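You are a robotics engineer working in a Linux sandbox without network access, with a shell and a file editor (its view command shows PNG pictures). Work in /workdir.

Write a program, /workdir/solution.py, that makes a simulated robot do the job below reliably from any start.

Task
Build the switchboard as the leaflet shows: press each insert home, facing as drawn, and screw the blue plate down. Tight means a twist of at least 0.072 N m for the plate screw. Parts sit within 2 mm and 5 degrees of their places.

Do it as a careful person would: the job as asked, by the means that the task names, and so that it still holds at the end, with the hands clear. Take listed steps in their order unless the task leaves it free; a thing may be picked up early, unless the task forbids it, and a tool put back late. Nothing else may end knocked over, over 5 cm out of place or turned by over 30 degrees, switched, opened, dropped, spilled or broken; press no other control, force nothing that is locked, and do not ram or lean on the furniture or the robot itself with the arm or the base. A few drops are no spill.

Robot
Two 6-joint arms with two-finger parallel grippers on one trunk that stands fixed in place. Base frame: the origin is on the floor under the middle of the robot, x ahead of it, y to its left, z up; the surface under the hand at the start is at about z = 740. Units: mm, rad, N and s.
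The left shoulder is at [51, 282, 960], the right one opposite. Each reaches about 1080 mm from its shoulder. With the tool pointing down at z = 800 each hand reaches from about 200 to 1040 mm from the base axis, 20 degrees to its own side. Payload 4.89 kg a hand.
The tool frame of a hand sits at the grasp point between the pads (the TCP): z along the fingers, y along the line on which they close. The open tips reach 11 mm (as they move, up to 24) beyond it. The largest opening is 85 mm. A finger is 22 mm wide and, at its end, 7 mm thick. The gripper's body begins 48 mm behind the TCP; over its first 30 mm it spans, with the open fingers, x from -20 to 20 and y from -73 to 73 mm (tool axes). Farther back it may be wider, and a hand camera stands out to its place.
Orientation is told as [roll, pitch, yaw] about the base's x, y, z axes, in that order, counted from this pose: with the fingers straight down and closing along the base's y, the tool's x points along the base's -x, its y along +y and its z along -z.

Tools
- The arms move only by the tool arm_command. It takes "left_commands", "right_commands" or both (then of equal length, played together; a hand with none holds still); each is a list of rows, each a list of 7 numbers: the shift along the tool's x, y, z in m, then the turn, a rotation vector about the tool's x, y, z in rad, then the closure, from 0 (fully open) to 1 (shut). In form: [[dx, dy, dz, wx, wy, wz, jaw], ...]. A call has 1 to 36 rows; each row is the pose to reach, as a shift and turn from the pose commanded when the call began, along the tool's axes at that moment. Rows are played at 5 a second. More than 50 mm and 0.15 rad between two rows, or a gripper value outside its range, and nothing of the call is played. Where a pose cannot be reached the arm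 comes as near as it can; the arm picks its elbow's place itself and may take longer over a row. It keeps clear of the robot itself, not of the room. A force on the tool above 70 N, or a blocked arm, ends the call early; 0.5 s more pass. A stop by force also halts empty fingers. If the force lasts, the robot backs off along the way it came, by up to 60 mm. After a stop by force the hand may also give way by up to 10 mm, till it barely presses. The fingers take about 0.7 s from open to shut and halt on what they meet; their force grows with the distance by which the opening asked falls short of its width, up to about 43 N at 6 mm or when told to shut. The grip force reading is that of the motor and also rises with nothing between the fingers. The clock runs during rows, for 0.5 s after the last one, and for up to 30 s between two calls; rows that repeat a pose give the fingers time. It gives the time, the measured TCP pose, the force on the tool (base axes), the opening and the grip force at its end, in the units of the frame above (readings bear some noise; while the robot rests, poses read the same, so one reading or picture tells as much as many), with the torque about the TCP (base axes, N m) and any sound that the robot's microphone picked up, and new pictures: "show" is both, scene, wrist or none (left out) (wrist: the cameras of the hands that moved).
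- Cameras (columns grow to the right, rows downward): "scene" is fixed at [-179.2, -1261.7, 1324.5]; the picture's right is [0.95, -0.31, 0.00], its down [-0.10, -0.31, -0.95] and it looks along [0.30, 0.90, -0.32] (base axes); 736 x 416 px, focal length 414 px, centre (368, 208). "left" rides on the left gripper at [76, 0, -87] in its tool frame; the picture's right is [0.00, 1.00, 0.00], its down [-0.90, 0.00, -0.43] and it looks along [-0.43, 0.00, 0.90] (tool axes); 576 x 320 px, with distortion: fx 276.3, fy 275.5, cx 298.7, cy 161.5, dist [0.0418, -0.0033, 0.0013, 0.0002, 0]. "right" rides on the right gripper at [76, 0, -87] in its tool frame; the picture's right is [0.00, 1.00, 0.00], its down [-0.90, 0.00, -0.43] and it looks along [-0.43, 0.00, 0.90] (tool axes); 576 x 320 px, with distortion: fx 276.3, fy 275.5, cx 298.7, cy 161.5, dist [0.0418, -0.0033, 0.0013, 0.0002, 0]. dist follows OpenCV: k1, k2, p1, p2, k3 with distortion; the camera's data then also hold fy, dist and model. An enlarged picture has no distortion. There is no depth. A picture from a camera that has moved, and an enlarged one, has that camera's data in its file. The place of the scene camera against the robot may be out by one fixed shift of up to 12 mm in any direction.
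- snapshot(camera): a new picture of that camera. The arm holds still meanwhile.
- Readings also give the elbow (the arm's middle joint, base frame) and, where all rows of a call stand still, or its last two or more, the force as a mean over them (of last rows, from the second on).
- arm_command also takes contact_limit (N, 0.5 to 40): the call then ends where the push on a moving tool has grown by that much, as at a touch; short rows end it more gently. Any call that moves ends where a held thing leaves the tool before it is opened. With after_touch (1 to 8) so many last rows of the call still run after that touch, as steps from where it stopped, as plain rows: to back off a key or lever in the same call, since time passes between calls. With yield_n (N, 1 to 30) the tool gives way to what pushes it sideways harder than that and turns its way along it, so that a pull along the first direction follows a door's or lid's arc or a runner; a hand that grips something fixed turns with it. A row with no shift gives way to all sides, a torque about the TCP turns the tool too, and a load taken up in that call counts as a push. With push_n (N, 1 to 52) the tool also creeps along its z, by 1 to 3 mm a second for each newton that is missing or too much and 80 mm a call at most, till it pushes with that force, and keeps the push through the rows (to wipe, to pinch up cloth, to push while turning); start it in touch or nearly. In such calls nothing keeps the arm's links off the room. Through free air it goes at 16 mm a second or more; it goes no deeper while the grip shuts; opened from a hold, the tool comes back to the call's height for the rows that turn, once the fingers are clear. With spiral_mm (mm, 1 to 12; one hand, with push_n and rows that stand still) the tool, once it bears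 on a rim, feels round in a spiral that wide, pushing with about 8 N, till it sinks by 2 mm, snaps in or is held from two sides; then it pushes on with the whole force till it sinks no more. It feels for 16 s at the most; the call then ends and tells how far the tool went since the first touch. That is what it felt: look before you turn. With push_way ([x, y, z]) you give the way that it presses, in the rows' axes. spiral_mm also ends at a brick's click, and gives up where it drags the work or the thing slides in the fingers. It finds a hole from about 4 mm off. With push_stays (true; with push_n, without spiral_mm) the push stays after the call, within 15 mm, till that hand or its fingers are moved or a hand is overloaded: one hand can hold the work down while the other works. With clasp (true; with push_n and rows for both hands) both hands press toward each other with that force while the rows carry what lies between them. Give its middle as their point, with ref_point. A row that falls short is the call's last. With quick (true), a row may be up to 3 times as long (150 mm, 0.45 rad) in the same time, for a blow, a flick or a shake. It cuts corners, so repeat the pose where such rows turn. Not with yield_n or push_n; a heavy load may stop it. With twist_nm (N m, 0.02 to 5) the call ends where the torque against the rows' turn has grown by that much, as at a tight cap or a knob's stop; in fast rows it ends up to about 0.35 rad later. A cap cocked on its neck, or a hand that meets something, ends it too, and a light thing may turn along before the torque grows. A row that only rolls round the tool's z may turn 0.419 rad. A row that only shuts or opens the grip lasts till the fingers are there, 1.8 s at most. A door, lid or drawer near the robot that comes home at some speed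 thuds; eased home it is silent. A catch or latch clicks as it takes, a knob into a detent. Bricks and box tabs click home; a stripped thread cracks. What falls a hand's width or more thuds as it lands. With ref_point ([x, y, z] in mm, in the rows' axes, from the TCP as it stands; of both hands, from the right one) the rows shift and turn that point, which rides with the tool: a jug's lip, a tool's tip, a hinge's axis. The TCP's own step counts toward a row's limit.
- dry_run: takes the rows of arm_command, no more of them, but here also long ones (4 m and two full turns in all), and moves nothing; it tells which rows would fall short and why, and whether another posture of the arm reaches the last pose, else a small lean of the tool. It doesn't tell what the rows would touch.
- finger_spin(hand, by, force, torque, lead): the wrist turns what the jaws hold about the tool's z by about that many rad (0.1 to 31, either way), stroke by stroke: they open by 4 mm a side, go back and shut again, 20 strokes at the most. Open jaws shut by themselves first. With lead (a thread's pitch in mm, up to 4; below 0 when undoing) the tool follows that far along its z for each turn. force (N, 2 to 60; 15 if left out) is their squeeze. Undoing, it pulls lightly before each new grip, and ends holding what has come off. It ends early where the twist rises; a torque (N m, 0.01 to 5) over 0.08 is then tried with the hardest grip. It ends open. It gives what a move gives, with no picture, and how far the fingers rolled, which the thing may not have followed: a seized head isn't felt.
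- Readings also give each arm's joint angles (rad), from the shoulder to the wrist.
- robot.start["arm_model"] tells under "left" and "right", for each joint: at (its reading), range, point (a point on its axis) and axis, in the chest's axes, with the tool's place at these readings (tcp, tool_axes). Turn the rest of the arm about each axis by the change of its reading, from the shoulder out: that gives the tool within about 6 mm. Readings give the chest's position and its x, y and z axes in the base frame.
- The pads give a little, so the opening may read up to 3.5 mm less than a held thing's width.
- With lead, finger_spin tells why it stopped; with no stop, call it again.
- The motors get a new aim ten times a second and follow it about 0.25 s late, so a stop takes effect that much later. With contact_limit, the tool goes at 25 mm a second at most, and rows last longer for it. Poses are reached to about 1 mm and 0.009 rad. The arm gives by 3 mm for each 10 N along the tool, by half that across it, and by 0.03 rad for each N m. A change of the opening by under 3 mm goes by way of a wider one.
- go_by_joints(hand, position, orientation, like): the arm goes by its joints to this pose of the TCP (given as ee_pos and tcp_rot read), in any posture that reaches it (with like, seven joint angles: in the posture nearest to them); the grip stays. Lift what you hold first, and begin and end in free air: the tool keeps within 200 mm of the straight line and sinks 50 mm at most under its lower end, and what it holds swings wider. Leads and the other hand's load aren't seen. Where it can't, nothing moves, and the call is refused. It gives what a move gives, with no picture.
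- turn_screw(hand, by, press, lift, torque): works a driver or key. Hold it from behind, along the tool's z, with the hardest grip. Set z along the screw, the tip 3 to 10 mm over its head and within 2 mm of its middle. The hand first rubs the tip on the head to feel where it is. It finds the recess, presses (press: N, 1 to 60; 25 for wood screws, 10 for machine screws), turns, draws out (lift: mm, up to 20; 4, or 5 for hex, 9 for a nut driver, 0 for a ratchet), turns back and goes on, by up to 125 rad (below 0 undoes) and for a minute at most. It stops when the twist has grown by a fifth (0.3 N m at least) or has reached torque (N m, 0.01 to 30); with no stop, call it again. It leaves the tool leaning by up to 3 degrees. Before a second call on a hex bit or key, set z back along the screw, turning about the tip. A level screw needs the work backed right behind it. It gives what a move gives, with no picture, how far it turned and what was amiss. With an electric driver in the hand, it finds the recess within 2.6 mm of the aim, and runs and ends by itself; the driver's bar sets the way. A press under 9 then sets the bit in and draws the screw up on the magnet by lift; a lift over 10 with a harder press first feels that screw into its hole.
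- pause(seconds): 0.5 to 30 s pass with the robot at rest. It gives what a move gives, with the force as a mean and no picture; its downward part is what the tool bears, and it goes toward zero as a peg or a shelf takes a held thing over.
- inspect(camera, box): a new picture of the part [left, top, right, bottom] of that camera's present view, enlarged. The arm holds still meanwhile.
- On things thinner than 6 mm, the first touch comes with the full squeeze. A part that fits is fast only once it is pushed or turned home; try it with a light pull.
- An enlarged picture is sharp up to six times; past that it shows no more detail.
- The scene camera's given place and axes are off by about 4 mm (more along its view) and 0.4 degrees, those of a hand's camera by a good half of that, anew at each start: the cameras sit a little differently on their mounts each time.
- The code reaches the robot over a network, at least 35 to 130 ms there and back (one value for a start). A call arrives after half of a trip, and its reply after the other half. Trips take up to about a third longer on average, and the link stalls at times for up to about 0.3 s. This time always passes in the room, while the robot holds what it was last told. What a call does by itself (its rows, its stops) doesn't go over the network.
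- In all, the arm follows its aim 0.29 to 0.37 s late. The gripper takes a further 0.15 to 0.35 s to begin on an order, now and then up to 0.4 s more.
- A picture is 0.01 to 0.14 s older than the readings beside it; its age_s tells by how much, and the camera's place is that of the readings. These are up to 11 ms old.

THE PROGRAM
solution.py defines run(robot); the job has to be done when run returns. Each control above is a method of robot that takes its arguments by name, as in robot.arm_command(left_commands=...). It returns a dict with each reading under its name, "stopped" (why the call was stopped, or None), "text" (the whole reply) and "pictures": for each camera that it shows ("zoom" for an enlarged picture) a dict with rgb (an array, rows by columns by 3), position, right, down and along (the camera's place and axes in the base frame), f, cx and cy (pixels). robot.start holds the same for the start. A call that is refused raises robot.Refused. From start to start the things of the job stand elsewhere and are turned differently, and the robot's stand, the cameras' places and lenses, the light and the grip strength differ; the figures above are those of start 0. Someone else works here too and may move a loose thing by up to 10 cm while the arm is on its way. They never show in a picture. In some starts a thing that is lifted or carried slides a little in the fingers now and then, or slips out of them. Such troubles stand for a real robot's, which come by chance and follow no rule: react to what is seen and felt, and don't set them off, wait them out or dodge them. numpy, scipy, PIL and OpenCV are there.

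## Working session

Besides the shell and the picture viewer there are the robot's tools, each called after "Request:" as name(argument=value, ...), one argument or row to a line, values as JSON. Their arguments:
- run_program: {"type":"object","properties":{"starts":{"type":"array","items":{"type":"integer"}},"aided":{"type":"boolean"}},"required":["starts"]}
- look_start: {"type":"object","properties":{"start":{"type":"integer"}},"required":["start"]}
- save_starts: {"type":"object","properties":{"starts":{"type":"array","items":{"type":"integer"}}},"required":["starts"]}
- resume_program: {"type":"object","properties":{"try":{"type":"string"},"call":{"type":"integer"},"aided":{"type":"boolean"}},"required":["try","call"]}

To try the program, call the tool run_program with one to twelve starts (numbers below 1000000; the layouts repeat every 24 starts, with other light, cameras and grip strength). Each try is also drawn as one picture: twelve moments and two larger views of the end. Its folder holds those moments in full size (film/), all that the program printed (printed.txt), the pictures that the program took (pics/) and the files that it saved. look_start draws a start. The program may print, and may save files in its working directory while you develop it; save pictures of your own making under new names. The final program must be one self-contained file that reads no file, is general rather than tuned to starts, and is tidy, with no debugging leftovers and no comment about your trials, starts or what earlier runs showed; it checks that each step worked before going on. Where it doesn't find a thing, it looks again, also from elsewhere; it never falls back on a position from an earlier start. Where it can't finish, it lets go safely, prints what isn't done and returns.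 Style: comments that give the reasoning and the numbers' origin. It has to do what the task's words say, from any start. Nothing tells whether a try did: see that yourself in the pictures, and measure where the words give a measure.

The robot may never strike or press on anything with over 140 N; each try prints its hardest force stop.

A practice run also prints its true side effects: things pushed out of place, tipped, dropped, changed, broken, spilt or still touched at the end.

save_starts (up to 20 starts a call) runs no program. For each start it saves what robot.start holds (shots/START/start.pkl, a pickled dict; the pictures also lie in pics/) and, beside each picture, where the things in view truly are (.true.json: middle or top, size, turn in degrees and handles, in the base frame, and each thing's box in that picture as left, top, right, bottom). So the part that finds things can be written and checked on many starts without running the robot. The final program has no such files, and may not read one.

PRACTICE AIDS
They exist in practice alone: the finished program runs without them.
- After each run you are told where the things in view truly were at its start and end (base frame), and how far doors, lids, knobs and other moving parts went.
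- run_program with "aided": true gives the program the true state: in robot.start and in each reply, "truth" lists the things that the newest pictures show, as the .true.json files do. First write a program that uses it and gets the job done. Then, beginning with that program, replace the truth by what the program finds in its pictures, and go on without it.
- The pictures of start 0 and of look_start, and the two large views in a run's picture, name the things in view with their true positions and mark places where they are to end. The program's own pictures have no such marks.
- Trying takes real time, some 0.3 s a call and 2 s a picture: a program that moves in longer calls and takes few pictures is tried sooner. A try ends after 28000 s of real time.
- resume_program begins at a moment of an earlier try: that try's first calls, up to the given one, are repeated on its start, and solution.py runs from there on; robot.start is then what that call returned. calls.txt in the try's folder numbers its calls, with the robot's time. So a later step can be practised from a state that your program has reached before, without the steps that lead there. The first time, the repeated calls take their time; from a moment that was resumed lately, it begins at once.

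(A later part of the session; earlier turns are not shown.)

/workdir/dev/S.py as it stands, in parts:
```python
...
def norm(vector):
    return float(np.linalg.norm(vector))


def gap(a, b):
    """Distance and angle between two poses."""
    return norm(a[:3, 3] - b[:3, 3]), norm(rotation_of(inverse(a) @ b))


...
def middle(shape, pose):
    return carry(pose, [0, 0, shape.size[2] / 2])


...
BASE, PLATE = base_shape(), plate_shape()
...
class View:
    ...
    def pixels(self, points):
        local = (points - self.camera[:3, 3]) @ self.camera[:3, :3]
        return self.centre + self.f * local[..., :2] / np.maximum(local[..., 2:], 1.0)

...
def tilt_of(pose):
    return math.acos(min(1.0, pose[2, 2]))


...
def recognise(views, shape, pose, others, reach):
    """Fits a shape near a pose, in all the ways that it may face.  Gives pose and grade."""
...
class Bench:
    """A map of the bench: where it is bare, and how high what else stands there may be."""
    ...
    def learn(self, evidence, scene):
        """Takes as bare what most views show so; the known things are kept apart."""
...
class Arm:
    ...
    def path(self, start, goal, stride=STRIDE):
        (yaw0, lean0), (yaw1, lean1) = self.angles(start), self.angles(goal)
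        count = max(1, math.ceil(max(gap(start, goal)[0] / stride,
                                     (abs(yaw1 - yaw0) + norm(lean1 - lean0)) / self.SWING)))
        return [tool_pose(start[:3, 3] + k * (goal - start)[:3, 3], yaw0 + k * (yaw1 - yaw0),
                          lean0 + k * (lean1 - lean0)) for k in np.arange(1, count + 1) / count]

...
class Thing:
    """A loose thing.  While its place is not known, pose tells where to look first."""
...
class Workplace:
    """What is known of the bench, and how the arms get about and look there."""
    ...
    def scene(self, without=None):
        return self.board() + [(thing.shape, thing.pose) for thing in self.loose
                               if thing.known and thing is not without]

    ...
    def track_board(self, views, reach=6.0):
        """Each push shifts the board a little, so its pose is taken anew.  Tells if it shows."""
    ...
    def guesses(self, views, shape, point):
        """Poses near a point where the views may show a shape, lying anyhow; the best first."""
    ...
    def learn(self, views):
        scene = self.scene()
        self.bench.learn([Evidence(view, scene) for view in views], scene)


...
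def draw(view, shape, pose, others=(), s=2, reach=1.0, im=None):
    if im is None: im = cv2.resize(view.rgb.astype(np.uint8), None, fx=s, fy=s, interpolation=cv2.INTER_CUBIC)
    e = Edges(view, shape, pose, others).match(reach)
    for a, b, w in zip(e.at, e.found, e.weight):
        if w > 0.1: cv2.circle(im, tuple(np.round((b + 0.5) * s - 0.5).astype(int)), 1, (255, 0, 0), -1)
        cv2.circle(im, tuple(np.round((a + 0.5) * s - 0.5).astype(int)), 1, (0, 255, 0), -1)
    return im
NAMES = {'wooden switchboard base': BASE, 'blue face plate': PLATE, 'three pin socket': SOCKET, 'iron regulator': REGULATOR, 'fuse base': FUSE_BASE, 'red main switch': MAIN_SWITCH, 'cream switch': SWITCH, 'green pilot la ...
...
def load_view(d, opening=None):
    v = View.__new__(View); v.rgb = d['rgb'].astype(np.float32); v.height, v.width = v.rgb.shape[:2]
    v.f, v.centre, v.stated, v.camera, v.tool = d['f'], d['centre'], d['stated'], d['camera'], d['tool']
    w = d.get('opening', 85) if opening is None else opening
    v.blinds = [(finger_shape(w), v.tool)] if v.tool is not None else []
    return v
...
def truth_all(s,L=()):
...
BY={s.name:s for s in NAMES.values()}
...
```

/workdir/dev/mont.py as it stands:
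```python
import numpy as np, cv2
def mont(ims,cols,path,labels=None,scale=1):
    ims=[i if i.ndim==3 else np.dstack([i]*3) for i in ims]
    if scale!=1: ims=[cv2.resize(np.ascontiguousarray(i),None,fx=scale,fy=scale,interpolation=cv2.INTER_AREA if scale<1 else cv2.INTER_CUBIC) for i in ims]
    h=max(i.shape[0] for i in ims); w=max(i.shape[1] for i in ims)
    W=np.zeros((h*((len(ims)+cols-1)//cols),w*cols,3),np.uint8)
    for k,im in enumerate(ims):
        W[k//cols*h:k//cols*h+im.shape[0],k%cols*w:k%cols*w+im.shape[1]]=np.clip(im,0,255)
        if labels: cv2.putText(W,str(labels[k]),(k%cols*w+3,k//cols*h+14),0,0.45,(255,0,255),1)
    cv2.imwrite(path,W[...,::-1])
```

```bash
cd /workdir && cat > dev/t16.py <<'E'
import sys; sys.path.insert(0,'dev')
from S import *
from mont import mont
INV={v:k for k,v in NAMES.items()}
ims=[];lab=[]
def place(T):
    w=Workplace.__new__(Workplace); w.bench=Bench(); w.chance=np.random.default_rng(0); w.base=T[0][1]; w.fitted=[]; w.loose=[Thing(*t) for t in T[1:]]; return w
for s in map(int,sys.argv[1:]):
    L=pickle.load(open('runs/019_start%s/log.pkl'%s,'rb')); T=truth_all(s,L)
    D=[d for n,d in L if n=='drop']; C=[d for n,d in L if n=='close']
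    w0=place(T); w0.learn([load_view(d) for n,d in L if n=='whole'])
    for i in range(0,len(D),3):
        sh=BY[D[i]['shape']]; hint=D[i]['hint']; V=[load_view(d) for d in D[i:i+3]]
        old=[c for c in C if c['shape']==sh.name][0]['pose']
        T=[t for t in T if not(t[0] is sh and gap(t[1],old)[0]<3)]
        tr=[t for t in D[i]['truth'] if t['name']==INV[sh] and all(norm(np.array(t['centre'][:2])-p[:2,3])>3 for a,p in T if a is sh)]
        w=place(T); w.bench=w0.bench; t0=time.time(); ok=w.track_board(V); T[0]=(BASE,w.base)
        out=w.guesses(V,sh,hint)
        print(s,sh.name[:8],ok,tr and tr[0]['centre'],'%.1fs'%(time.time()-t0),[(round(float(recognise(V,sh,o,w.scene(),1)[1]),2),*map(int,middle(sh,o)),int(math.degrees(tilt_of(o)))) for o in out[:3]],flush=True)
        if not out: continue
        p=out[0]; T.append((sh,p))
        c=np.array(tr[0]['centre']) if tr else middle(sh,p)
        for v in V[:2]:
            im=draw(v,sh,p,[],s=2); u=(v.pixels(c)*2).astype(int); im=cv2.copyMakeBorder(im,70,70,70,70,0); u=u.clip(0,[1151,639]); ims.append(im[u[1]:u[1]+140,u[0]:u[0]+140]); lab.append('%d %s'%(s,sh.name[:4]))
mont(ims,10,'v/%s.png'%('a' if sys.argv[1]=='0' else 'b'),lab)
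E
export OMP_NUM_THREADS=1 OPENBLAS_NUM_THREADS=1; (python3 dev/t16.py 0 6 14 > /tmp/o1 2>&1 &  python3 dev/t16.py 19 20 21 > /tmp/o2 2>&1; wait); cat /tmp/o1 /tmp/o2
```

```text
0 charging True [708.0, 62.0, 751.0] 15.1s [(0.82, 707, 62, 750, 90), (0.82, 707, 62, 749, 89), (0.82, 707, 62, 749, 89)]
0 socket True [727.0, -56.0, 779.0] 34.5s [(0.99, 727, -54, 778, 1), (0.99, 727, -54, 778, 1), (0.99, 727, -54, 778, 1)]
0 pilot la True [880.0, 161.0, 751.0] 12.8s [(0.81, 879, 161, 750, 90), (0.82, 879, 161, 750, 90), (0.82, 879, 161, 750, 90)]
0 fuse bri True [643.0, -49.0, 747.0] 16.2s []
6 cream sw True [770.0, 68.0, 751.0] 18.5s [(0.77, 769, 68, 750, 90), (0.81, 769, 68, 752, 90), (0.81, 769, 68, 752, 90)]
6 main swi True [790.0, -65.0, 781.0] 18.9s [(0.93, 789, -64, 782, 0), (0.93, 789, -64, 782, 0), (0.58, 787, -65, 784, 26)]
6 pilot la True [910.0, 85.0, 751.0] 13.0s [(0.74, 909, 85, 750, 90), (0.81, 909, 85, 752, 90), (0.81, 909, 85, 752, 90)]
6 socket True [763.0, -124.0, 779.0] 29.7s [(1.0, 761, -123, 780, 1), (1.0, 761, -123, 780, 1), (1.0, 761, -123, 780, 1)]
6 screw True [574.0, -110.0, 743.0] 10.3s [(0.54, 572, -109, 743, 81), (0.51, 614, -209, 744, 108), (0.42, 644, -167, 752, 94)]
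14 socket True [671.0, 231.0, 755.0] 31.2s [(0.97, 670, 229, 754, 0)]
14 cream sw True [851.0, 84.0, 751.0] 17.7s [(0.78, 849, 82, 750, 90), (0.77, 849, 82, 751, 89), (0.4, 852, 97, 753, 180)]
19 screw True [639.0, -169.0, 743.0] 9.0s [(0.61, 638, -169, 743, 81)]
19 cream sw True [600.0, 105.0, 773.0] 21.9s [(0.9, 598, 104, 773, 80), (0.9, 598, 104, 773, 80)]
19 regulato True [583.0, 49.0, 783.0] 32.0s [(0.99, 581, 48, 783, 0), (0.99, 581, 48, 783, 0), (0.99, 581, 48, 783, 0)]
19 fuse bas True [803.0, 152.0, 751.0] 13.8s []
20 cream sw False [902.0, 209.0, 751.0] 17.3s [(0.81, 902, 208, 750, 90), (0.46, 780, 353, 752, 171), (0.38, 775, 347, 768, 162)]
20 charging True [691.0, 223.0, 751.0] 14.0s [(0.73, 690, 222, 750, 90), (0.77, 690, 222, 752, 90), (0.76, 690, 222, 752, 90)]
21 main swi True [706.0, 258.0, 751.0] 19.4s [(0.74, 706, 258, 750, 90), (0.75, 706, 258, 751, 90), (0.75, 706, 258, 751, 90)]
21 cream sw True [743.0, -78.0, 776.0] 19.8s [(0.97, 742, -77, 776, 14), (0.97, 742, -77, 776, 14)]
21 screw True [713.0, 190.0, 743.0] 8.8s [(0.67, 712, 191, 743, 81), (0.67, 712, 191, 743, 82)]
21 socket True [684.0, 10.0, 779.0] 36.2s [(0.99, 683, 11, 779, 0), (0.99, 683, 11, 779, 0), (0.99, 683, 11, 779, 0)]
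21 pilot la True [677.0, 282.0, 751.0] 13.8s [(0.86, 676, 282, 751, 89)]
```

```bash
cd /workdir && wc -l src/*.py dev/wrap.py && cat src/10_basics.py src/20_shapes.py
```

```text
    69 src/10_basics.py
   272 src/20_shapes.py
   205 src/30_vision.py
   246 src/35_search.py
    72 src/37_bench.py
   260 src/40_arm.py
   271 src/42_place.py
   176 src/45_plan.py
   382 src/50_job.py
    81 dev/wrap.py
  2034 total
"""Builds the switchboard of the leaflet: twelve inserts, the blue plate and its four screws.

Units are mm, rad, N and s.  A pose is a 4 x 4 matrix.  A thing's own frame has its origin in
the middle of its underside, z up, and y toward the side that the leaflet draws at the top.
"""
import collections
import functools
import itertools
import math

import cv2
import numpy as np
from scipy.ndimage import gaussian_filter1d
from scipy.optimize import least_squares
from scipy.spatial.transform import Rotation

TABLE = 740.0                                   # height of the bench, as the task gives it
UP = np.array([0.0, 0.0, 1.0])


# ------------------------------------------------------------------------------------ poses

def shift(x=0.0, y=0.0, z=0.0):
    pose = np.eye(4)
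    pose[:3, 3] = x, y, z
    return pose


def turn(x=0.0, y=0.0, z=0.0):
    """The turn by a rotation vector."""
    pose = np.eye(4)
    pose[:3, :3] = cv2.Rodrigues(np.array([x, y, z], float))[0]
    return pose


def inverse(pose):
    return np.linalg.inv(pose)


def carry(pose, points):
    return np.asarray(points, float) @ pose[:3, :3].T + pose[:3, 3]


def rotation_of(pose):
    return Rotation.from_matrix(pose[:3, :3]).as_rotvec()


def yaw_of(pose):
    return math.atan2(-pose[0, 1], pose[1, 1])


def wrap(angle):
    return (angle + math.pi) % (2 * math.pi) - math.pi


def norm(vector):
    return float(np.linalg.norm(vector))


def gap(a, b):
    """Distance and angle between two poses."""
    return norm(a[:3, 3] - b[:3, 3]), norm(rotation_of(inverse(a) @ b))


def on_table(x, y, yaw=0.0):
    return shift(x, y, TABLE) @ turn(z=yaw)


DOWN = np.diag([-1.0, 1.0, -1.0, 1.0])          # the tool with roll, pitch and yaw at 0


# ----------------------------------------------------------------------------------- shapes

# Colours as a camera shows them, as a share of the bare bench's colour.
BENCH = (1.0, 1.0, 1.0)
CREAM = (1.07, 1.06, 1.02)
WHITE = (1.07, 1.07, 1.08)
BLACK = (0.27, 0.26, 0.28)
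HOLE = (0.2, 0.19, 0.19)
GREY = (0.46, 0.46, 0.52)
STEEL = (0.55, 0.55, 0.57)
RED = (0.9, 0.35, 0.35)
GREEN = (0.35, 0.79, 0.42)
BLUE = (0.42, 0.52, 0.88)
SKY = (0.39, 0.72, 0.98)
WOOD = (0.64, 0.44, 0.35)
BRASS = (1.1, 0.9, 0.4)
SIDE_LIGHT = 0.69                               # an upright face against one that looks up


class Shape:
    """A thing as coloured blocks and upright rods, with points along their edges."""

    def __init__(self, name, size, spacing=2.5, facings=1):
        self.name, self.size = name, np.array(size, float)
        self.spacing = spacing                  # between edge points
        self.facings = facings                  # 2 if it looks the same after half a turn
        self.blocks, self.rods = np.zeros((0, 9)), np.zeros((0, 8))
        self.points, self.tangents = np.zeros((0, 3)), np.zeros((0, 3))

    def add_edge(self, points, tangents):
        self.points = np.vstack([self.points, points])
        self.tangents = np.vstack([self.tangents, np.broadcast_to(tangents, points.shape)])

    def block(self, x, y, width, length, bottom, top, colour, edges=True):
        low = np.array([x - width / 2, y - length / 2, bottom])
        high = np.array([x + width / 2, y + length / 2, top])
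        self.blocks = np.vstack([self.blocks, [*low, *high, *colour]])
        flat = top - bottom < 0.5               # a print has one outline, not two
        for axis in range((2 if flat else 3) if edges else 0):
            count = max(4 if flat else 1, round((high - low)[axis] / self.spacing))
            ends = [(low[k],) if k == axis else (top,) if flat and k == 2 else (low[k], high[k])
                    for k in range(3)]
            for start in itertools.product(*ends):
                steps = (np.arange(count) + 0.5) / count * (high - low)[axis]
                self.add_edge(start + np.outer(steps, np.eye(3)[axis]), np.eye(3)[axis])
        return self

    def rod(self, x, y, radius, bottom, top, colour):
        self.rods = np.vstack([self.rods, [x, y, radius, bottom, top, *colour]])
        angle = np.linspace(0, 2 * math.pi, max(12, round(7 * radius / self.spacing)), False)
        c, s = np.cos(angle), np.sin(angle)
        for z in (top,) if top - bottom < 0.5 else (bottom, top):
            self.add_edge(np.c_[x + radius * c, y + radius * s, z + 0 * c], np.c_[-s, c, 0 * c])
        return self

    def merge(self, part, offset):
        """Takes in another shape, shifted by offset."""
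        x, y, z = offset
        self.blocks = np.vstack([self.blocks, part.blocks + [x, y, z, x, y, z, 0, 0, 0]])
        self.rods = np.vstack([self.rods, part.rods + [x, y, 0, z, z, 0, 0, 0]])
        self.add_edge(part.points + offset, part.tangents)

    def boxes(self):
        """The lowest and the highest corner of each block and rod."""
        return np.reshape([*self.blocks[:, :6], *([x - r, y - r, low, x + r, y + r, top]
                                                  for x, y, r, low, top in self.rods[:, :5])],
                          (-1, 2, 3))

    def outline(self, eye):
        """Edge points and their directions, with the flanks of the rods as seen from eye."""
        points, tangents = [self.points], [self.tangents]
        for x, y, radius, bottom, top in self.rods[:, :5]:
            distance = math.hypot(eye[0] - x, eye[1] - y)
            if top - bottom > 2 and distance > 2 * radius:
                z = np.arange(bottom + 0.8, top - 0.5, self.spacing / 2)
                for side in (-1, 1):
                    a = math.atan2(eye[1] - y, eye[0] - x) + side * math.acos(radius / distance)
                    points.append(np.outer(z, UP) + [x + radius * math.cos(a),
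                                                     y + radius * math.sin(a), 0])
                    tangents.append(np.tile(UP, (len(z), 1)))
        return np.vstack(points), np.vstack(tangents)

    def cast(self, eye, rays, up):
        """How far each ray (own frame) goes till it meets the thing, and the colour there."""
        rays = np.where(abs(rays) < 1e-9, 1e-9, rays)
        depths, lights = [], []
        if len(self.blocks):
            enter, leave, rise = -np.inf, np.inf, 0.0
            for axis in range(3):
                a = (self.blocks[:, axis] - eye[axis]) / rays[:, axis, None]
                b = (self.blocks[:, axis + 3] - eye[axis]) / rays[:, axis, None]
                near = np.minimum(a, b)
                rise = np.where(near > enter, -np.sign(rays[:, axis, None]) * up[axis], rise)
                enter, leave = np.maximum(enter, near), np.minimum(leave, np.maximum(a, b))
            depths.append(np.where((enter < leave) & (enter > 0), enter, np.inf))
            lights.append(rise)
        if len(self.rods):
            x, y, radius, bottom, top = self.rods[:, :5].T
            dx, dy, dz = rays.T[:, :, None]
            level = dx * dx + dy * dy
            abreast = ((x - eye[0]) * dx + (y - eye[1]) * dy) / level
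            inside = abreast ** 2 - ((x - eye[0]) ** 2 + (y - eye[1]) ** 2 - radius ** 2) / level
            half = np.sqrt(np.maximum(inside, 0))
            a, b = (bottom - eye[2]) / dz, (top - eye[2]) / dz
            enter = np.maximum(abreast - half, np.minimum(a, b))
            leave = np.minimum(abreast + half, np.maximum(a, b))
            depths.append(np.where((enter < leave) & (enter > 0), enter, np.inf))
            lights.append(np.where(enter > abreast - half, -np.sign(dz) * up[2], 0.0))
        depths, lights = np.hstack(depths), np.hstack(lights)
        first, index = depths.argmin(1), np.arange(len(rays))
        light = SIDE_LIGHT + (1 - SIDE_LIGHT) * np.clip(lights[index, first], 0, 1)
        colours = np.vstack([self.blocks[:, 6:], self.rods[:, 5:]])
        return depths[index, first], colours[first] * light[:, None]


def middle(shape, pose):
    return carry(pose, [0, 0, shape.size[2] / 2])


def corners(shape, pose):
    half = shape.size / 2
    return carry(pose, list(itertools.product((-half[0], half[0]), (-half[1], half[1]),
                                              (0, shape.size[2]))))


# All sizes below were measured in enlarged pictures taken from several sides.
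WIDE, NARROW = 44.6, 21.6                       # an insert's footprint: WIDE long, either across
FOOT, CAP = 14.0, 30.0                          # tops of its dark foot and of its cap
PRINT = 0.002                                   # thickness given to a print or a painted hole


def insert_shape(name, width, height, colour, facings=1):
    shape = Shape(name, (width, WIDE, height), facings=facings)
    shape.block(0, 0, width, WIDE, 0, FOOT, BLACK)
    return shape.block(0, 0, width, WIDE, FOOT, CAP, colour) if colour else shape


def socket_shape():
    shape = insert_shape("socket", WIDE, CAP, CREAM)
    for x, y, radius in (0, 10.8, 3.8), (-9.4, -9.5, 2.85), (9.4, -9.5, 2.85):
        shape.rod(x, y, radius, CAP, CAP + PRINT, HOLE)
    return shape


def regulator_shape():
    shape = insert_shape("regulator", WIDE, 39, CREAM).rod(0, 0, 11.2, CAP, 39, GREY)
    return shape.block(0, 5.6, 3.0, 10.0, 39, 39 + PRINT, WHITE)


def switch_shape(name, colour, mark):
    # The rocker slopes, so only the top of its raised end is modelled, for the mark.
    shape = insert_shape(name, NARROW, 34, colour)
    shape.block(0, 12, 18, 12, 33, 33.2, colour, False)
    return shape.block(0, 13, 12, 5, 33.2, 33.2 + PRINT, mark)


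def lamp_shape():
    return insert_shape("pilot lamp", NARROW, 32, CREAM, 2).block(0, 0, 13, 26, CAP, 31.6, GREEN)


def outlet_shape():
    shape = insert_shape("charging outlet", NARROW, CAP, BLACK, 2)
    for y in -10, 10:
        shape.block(0, y, 14, 6.5, CAP, CAP + PRINT, WHITE)
        shape.block(0, y, 12.4, 4.8, CAP, CAP + 2 * PRINT, BLACK, False)
        shape.block(0, y, 11, 2, CAP, CAP + 3 * PRINT, BLUE, False)
    return shape


FUSE_FLOOR = 18.0                               # the floor of the fuse base's pocket


def fuse_base_shape():
    shape = insert_shape("fuse base", NARROW, CAP, None, 2)
    shape.block(0, 0, NARROW, WIDE, FOOT, FUSE_FLOOR, CREAM)
    shape.block(0, 0, 15, 33, FUSE_FLOOR, FUSE_FLOOR + PRINT, np.multiply(CREAM, 0.64), False)
    for side in -1, 1:
        shape.block(side * 9.1, 0, 3.4, WIDE, FUSE_FLOOR, CAP, CREAM)
        shape.block(0, side * 19.35, NARROW, 5.9, FUSE_FLOOR, CAP, CREAM)
    return shape


def bridge_shape():
    shape = Shape("fuse bridge", (14, 32, 24), 2.0, 2).block(0, 0, 13.8, 31.8, 0, 24, WHITE)
    return shape.block(0, 0, 5, 26, 24, 24 + PRINT, BLUE)


SHANK, HEAD = 16.0, 4.3                         # lengths of an M5 plate screw


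def screw_shape():
    shape = Shape("screw", (9, 9, SHANK + HEAD), 1.2)      # its head mirrors the bench
    shape.rod(0, 0, 2.4, 0.9, SHANK, STEEL).rod(0, 0, 4.5, SHANK, SHANK + HEAD - 0.8, BENCH)
    shape.rod(0, 0, 3.7, SHANK + HEAD - 0.4, SHANK + HEAD, WHITE)
    return shape.rod(0, 0, 2.85, SHANK + HEAD, SHANK + HEAD + PRINT, STEEL)


RIM, FLOOR, BAY_TOP = 34.0, 14.0, 25.0          # heights in the base: frame, bay floor, bay walls
ROW = 34.0                                      # the two rows lie at y = +ROW and -ROW
WIDE_BAYS = [(x, ROW) for x in (-78, -26, 26, 78)]
NARROW_BAYS = [(x, -ROW) for x in range(-87, 88, 29)]
HOLES = [(-114, -66), (114, 66), (114, -66), (-114, 66)]        # crosswise, as one tightens them


def base_shape():
    shape = Shape("base", (244, 148, RIM), 5.0)
    shape.block(0, 0, 212, 122, 0, FLOOR, BLACK, False)
    for side in -1, 1:
        shape.block(0, side * 67.5, 244, 13, 0, RIM, WOOD)
        shape.block(side * 114, 0, 16, 148, 0, RIM, WOOD)
    for x, y in HOLES:
        shape.rod(x, y, 2.4, RIM, RIM + PRINT, HOLE)
    for bays, width in (WIDE_BAYS, WIDE), (NARROW_BAYS, NARROW):
        row = bays[0][1]
        for side in -1, 1:
            for x, _ in bays:
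                shape.block(x, row + side * 11, width, 3.9, FLOOR, FLOOR + PRINT, BRASS)
            shape.block(0, row + side * 24, 204, 3, FLOOR, BAY_TOP, BLACK, False)
        pitch = bays[1][0] - bays[0][0]
        for x in np.arange(len(bays) + 1) * pitch + bays[0][0] - pitch / 2:
            shape.block(x, row, pitch - width - 0.6, 45, FLOOR, BAY_TOP - 1, BLACK, False)
    return shape


SHEET, RIB, RIB_TOP = 3.0, 7.0, 12.0            # the plate's thickness; its rib's width and top


def plate_shape():
    shape = Shape("plate", (244, 148, RIB_TOP), 5.0)
    shape.block(0, 0, 240, 21.6, 0, SHEET, SKY).block(0, 0, 150, RIB, SHEET, RIB_TOP, SKY)
    for side in -1, 1:
        shape.block(0, side * 65.6, 244, 16.8, 0, SHEET, SKY)
    for bays, window in (WIDE_BAYS, 46.4), (NARROW_BAYS, 23.4):
        sides = [-122] + [x + k * window / 2 for x, _ in bays for k in (-1, 1)] + [122]
        for left, right in zip(sides[::2], sides[1::2]):
            shape.block((left + right) / 2, bays[0][1], right - left, 68, 0, SHEET, SKY)
    for x, y in HOLES:
        shape.rod(x, y, 2.9, SHEET, SHEET + PRINT, (0.6, 0.6, 0.6))
    return shape


SOCKET, REGULATOR, FUSE_BASE = socket_shape(), regulator_shape(), fuse_base_shape()
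MAIN_SWITCH = switch_shape("main switch", RED, WHITE)
SWITCH = switch_shape("cream switch", CREAM, RED)
LAMP, OUTLET, BRIDGE, SCREW = lamp_shape(), outlet_shape(), bridge_shape(), screw_shape()
BASE, PLATE = base_shape(), plate_shape()

# The leaflet's steps 2 to 6 in their order: each insert with its seat in the base's frame.
INSERTS = [(shape, shift(*bay, FLOOR)) for shape, bay in zip(
    [SOCKET, SOCKET, SOCKET, REGULATOR,
     FUSE_BASE, MAIN_SWITCH, SWITCH, SWITCH, SWITCH, LAMP, OUTLET], WIDE_BAYS + NARROW_BAYS)]
INSERTS.append((BRIDGE, shift(*NARROW_BAYS[0], FLOOR + FUSE_FLOOR)))


def tip_depth(opening):
    """How far the finger tips reach beyond the TCP (felt on the bench at these openings)."""
    return float(np.interp(opening, [0, 13, 25, 42, 55, 68, 85],
                           [23.9, 24.2, 24.0, 22.2, 19.8, 16.8, 10.9]))


def finger_shape(opening):
    """The fingers and their links in the tool's frame, for what they hide in a picture."""
    shape, tip = Shape("fingers", (40, 240, 0)), tip_depth(opening)
    # Each piece: from and to (back from the tip), its width, and how far it stands out.
    for front, back, width, out in ((-0.5, 20, 23, 8), (20, 38, 24, 15), (38, 55, 28, 31),
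                                    (55, 80, 40, 33)):
        for side in -1, 1:
            shape.block(0, side * (opening + out - 1) / 2, width, out + 1, tip - back,
                        tip - front, BLACK, False)
    return shape
```

```bash
cd /workdir && cat src/30_vision.py
```

```text
# ----------------------------------------------------------------------------------- vision

class View:
    """A picture without distortion, the camera's pose, and what the hand hides in it."""

    def __init__(self, picture, in_hand):
        self.rgb = picture["rgb"].astype(np.float32)
        self.height, self.width = self.rgb.shape[:2]
        self.f, self.centre = picture["f"], np.array([picture["cx"], picture["cy"]])
        self.stated = camera_pose(picture)
        self.in_hand = in_hand                  # shapes, with their poses in the tool's frame

    def place(self, camera, tool):
        self.camera, self.tool = camera, tool
        self.blinds = [(shape, tool @ pose) for shape, pose in self.in_hand]
        return self

    def pixels(self, points):
        local = (points - self.camera[:3, 3]) @ self.camera[:3, :3]
        return self.centre + self.f * local[..., :2] / np.maximum(local[..., 2:], 1.0)

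    def rays(self, pixels):
        local = np.c_[(pixels - self.centre) / self.f, np.ones(len(pixels))]
        return local @ self.camera[:3, :3].T / np.linalg.norm(local, axis=1)[:, None]

    def inside(self, pixels, margin=2):
        size = np.array([self.width, self.height])
        return ((pixels > margin) & (pixels < size - 1 - margin)).all(-1)

    def colours(self, pixels):
        return cv2.remap(self.rgb, pixels.astype(np.float32), None, cv2.INTER_LINEAR,
                         borderMode=cv2.BORDER_REPLICATE)

    def scale(self, point):
        """Pixels to the mm at that point."""
        return self.f / max((point - self.camera[:3, 3]) @ self.camera[:3, 2], 1.0)


def camera_pose(picture):
    axes = np.array([picture["right"], picture["down"], picture["along"]], float).T
    pose = shift(*picture["position"])
    pose[:3, :3] = Rotation.from_matrix(axes).as_matrix()
    return pose


def render(scene, eye, rays):
    """Depth and colour along rays through a scene, which is a list of (shape, pose)."""
    depth, colour = np.full(len(rays), np.inf), np.tile(BENCH, (len(rays), 1))
    for shape, pose in scene:
        line = middle(shape, pose) - eye
        near = np.flatnonzero((rays @ line) ** 2 > line @ line - norm(shape.size) ** 2 / 4)
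        if len(near):
            far, shade = shape.cast(carry(inverse(pose), eye), rays[near] @ pose[:3, :3],
                                    pose[2, :3])
            nearer = far < depth[near]
            depth[near[nearer]], colour[near[nearer]] = far[nearer], shade[nearer]
    return depth, colour


class Edges:
    """The edges of a thing that a view should show.

    The step of colour that the model gives for an edge picks that edge out from shadows and
    from its neighbours, which step another way.
    """

    STEP = 0.5                                  # px between samples across an edge

    def __init__(self, view, shape, pose, others=()):
        eye = view.camera[:3, 3]
        own_eye = carry(inverse(pose), eye)
        points, tangents = shape.outline(own_eye)
        # Marks lie inside the outline, on faces that look up; they blur when seen at a graze.
        marks = (abs(points[:, :2]) < shape.size[:2] / 2 - 1.2).all(1) & (points[:, 2] > FOOT + 2)
        grazed = (own_eye - points)[:, 2] < 0.3 * np.linalg.norm(own_eye - points, axis=1)
        shown = view.inside(view.pixels(carry(pose, points))) & ~(marks & grazed)
        points, tangents = points[shown], tangents[shown]
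        world = carry(pose, points)
        at = view.pixels(world)
        along = view.pixels(carry(pose, points + 0.1 * tangents)) - at
        along /= np.linalg.norm(along, axis=1)[:, None] + 1e-9
        across = along[:, ::-1] * [-1, 1]
        # Rays right beside the edge tell whether it shows; rays 1.5 px off, whether it stands
        # clear of other edges.
        probes = np.vstack([at + k * across for k in (-0.05, 0.05, -1.5, 1.5)])
        depth, colour = render([(shape, pose), *others, *view.blinds], eye, view.rays(probes))
        depth, colour = depth.reshape(4, -1), colour.reshape(4, -1, 3)
        step, wider = colour[1] - colour[0], colour[3] - colour[2]
        strength = np.linalg.norm(step, axis=1)
        keep = ((depth[:2].min(0) > np.linalg.norm(world - eye, axis=1) - 0.7) & (strength > 0.3)
                & (np.linalg.norm(step - wider, axis=1) < 0.5 * strength))
        # Turn each normal toward the brighter side, so that one number takes up the blur's bias.
        bright = np.where(step[keep].sum(1) > 0, 1.0, -1.0)[:, None]
        self.view, self.scale = view, view.scale(middle(shape, pose))
        self.points, self.marks, self.at = points[keep], marks[shown][keep], at[keep]
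        self.across, self.step = across[keep] * bright, step[keep] * bright / strength[keep, None]
        # A step that only comes from shading may vanish in other light, so it counts for less.
        self.trust = np.minimum(strength[keep], 1.0) ** 2

    def match(self, reach):
        """Picks for each edge the steepest slope within reach of where it should be."""
        self.reach = reach = max(2.0, reach * self.scale)
        self.found, self.weight = self.at, self.trust
        if len(self.at):
            offsets = np.arange(-round(reach) - 3, round(reach) + 3.1, self.STEP)
            line = self.at[:, None] + offsets[:, None] * self.across[:, None]
            along = self.across[:, None, ::-1] * [-1, 1]
            seen = sum(self.view.colours(line + k * along) for k in (-1, 0, 1)) / 3
            slope = gaussian_filter1d((seen * self.step[:, None]).sum(2), 1.8, axis=1,
                                      order=1) / self.STEP
            inner, offsets = slope[:, 1:-1], offsets[1:-1]
            peak = (inner >= slope[:, :-2]) & (inner > slope[:, 2:]) & (abs(offsets) <= reach)
            worth = np.where(peak, inner * np.exp(-(offsets / reach) ** 2), 0)
            best, index = worth.argmax(1), np.arange(len(slope))
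            a, b, c = (slope[index, best + k] for k in range(3))
            offset = offsets[best] + self.STEP * (a - c) / (2 * np.minimum(a - 2 * b + c, -1e-6))
            self.found = self.at + np.clip(offset, -99, 99)[:, None] * self.across
            # Grain gives slopes up to about 3 grey levels a pixel; from 15 on an edge is plain.
            self.weight = np.where(worth.max(1) > 0, np.clip((b - 3) / 12, 0, 1), 0) * self.trust
        return self

    def misses(self, pose):
        return ((self.view.pixels(carry(pose, self.points)) - self.found) * self.across).sum(1)


def nudged(pose, change, axes, pivot):
    """The pose shifted along and turned about the given axes, through the point pivot."""
    return (shift(*(pivot + axes @ change[:3])) @ turn(*(axes @ change[3:6]))
            @ shift(*-pivot) @ pose)


def sweep(views, shape, pose, reach, swing, others=()):
    """Tries a grid of shifts and turns on the bench; gives the pose with the most edges met."""
    pivot, steps = middle(shape, pose), np.linspace(-1, 1, 17 if swing else 41)
    turns = np.linspace(-swing, swing, 7) if swing else [0.0]
    grid = np.array(list(itertools.product(reach * steps, reach * steps, turns)), np.float32)
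    votes = np.zeros(len(grid))
    for view in views:
        edges = Edges(view, shape, pose, others)
        some = slice(None, None, len(edges.at) // 120 + 1)
        if len(edges.at):
            at, moves = edges.at[some], []
            for change in np.eye(6)[[0, 1, 5]] * 0.01:
                moved = carry(nudged(pose, change, np.eye(3), pivot), edges.points[some])
                moves.append((view.pixels(moved) - at) / 0.01)
            spots = np.tensordot(grid, np.float32(moves), 1) + np.float32(at)
            blur = max(0.9, reach / len(steps) * edges.scale)
            smooth = cv2.GaussianBlur(view.rgb, (0, 0), blur) * blur / 2
            slope = sum(np.einsum("gnc,nc->gn", cv2.remap(
                cv2.Sobel(smooth, -1, 1 - axis, axis, ksize=1), spots, None, cv2.INTER_LINEAR),
                np.float32(edges.step * edges.across[:, [axis]])[some]) for axis in (0, 1))
            votes += slope.clip(-8, 20) @ edges.trust[some] * some.step
    # Where the edges leave a way open, the least shift wins.
    x, y, yaw = grid[np.argmax((votes + 1) * (1 - 0.03 * np.hypot(*grid.T[:2]) / reach))]
    return nudged(pose, np.array([x, y, 0, 0, 0, yaw]), np.eye(3), pivot)


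def strictly(marks, outline):
    """The inserts share their outlines, so marks that should show and do not spoil the grade."""
    return outline * np.interp(marks, [0, 0.2, 0.45, 0.9], [0, 0.3, 0.8, 1])


def mildly(marks, outline):
    """For a thing that is known already; the hand's shadow may dim its marks."""
    return (marks + outline) / 2


def fit(views, shape, pose, freedom, reaches=(2.5, 1.2, 0.6), others=(), axes=np.eye(3),
        judge=mildly):
    """Lays a shape's edges on those in the views.  Gives its pose and a grade from 0 to 1.

    freedom is how far it is expected to be off, along and about the axes.  The grade is what
    judge makes of two shares of edges met: that of its marks and that of its outline.
    """
    start, pivot = pose, middle(shape, pose)
    freedom = np.append(freedom, 0.3)           # last: the blur's bias in px
    change = np.zeros(7)
    fine = min(1.0, shape.size.max() / 30)      # a screw's edges lie closer together
    for reach in reaches:
        edges = [Edges(view, shape, pose, others).match(reach * fine) for view in views]
        weight = np.concatenate([[]] + [edge.weight for edge in edges])
        if weight.sum() < 2:
            return pose, 0.0

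        def misses(change):
            moved = nudged(start, change * freedom, axes, pivot)
            return np.concatenate([edge.misses(moved) for edge in edges]) - change[6] * freedom[6]

        slack = max(0.5, edges[0].reach / 5)
        for _ in range(4):                      # Gauss-Newton, with Cauchy weights against strays
            miss = misses(change)
            slopes = np.array([misses(change + 1e-3 * e) - miss for e in np.eye(7)]).T / 1e-3
            weighted = slopes.T * weight / (1 + (miss / slack) ** 2)
            change -= np.linalg.solve(weighted @ slopes + np.eye(7), weighted @ miss + change)
        pose = nudged(start, change * freedom, axes, pivot)
    trust, marks = (np.concatenate([getattr(edge, name) for edge in edges])
                    for name in ("trust", "marks"))
    close = np.concatenate([np.full(len(edge.at), max(1.0, 0.55 * fine * edge.scale))
                            for edge in edges])
    met = trust * (abs(misses(change)) < close) * (weight > 0.15 * trust)
    # Marks that are out of sight count as half met; an outline that is out of sight, as missed.
    return pose, judge((met[marks].sum() + 1) / (trust[marks].sum() + 2),
                       met[~marks].sum() / (trust[~marks].sum() + 1))
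```

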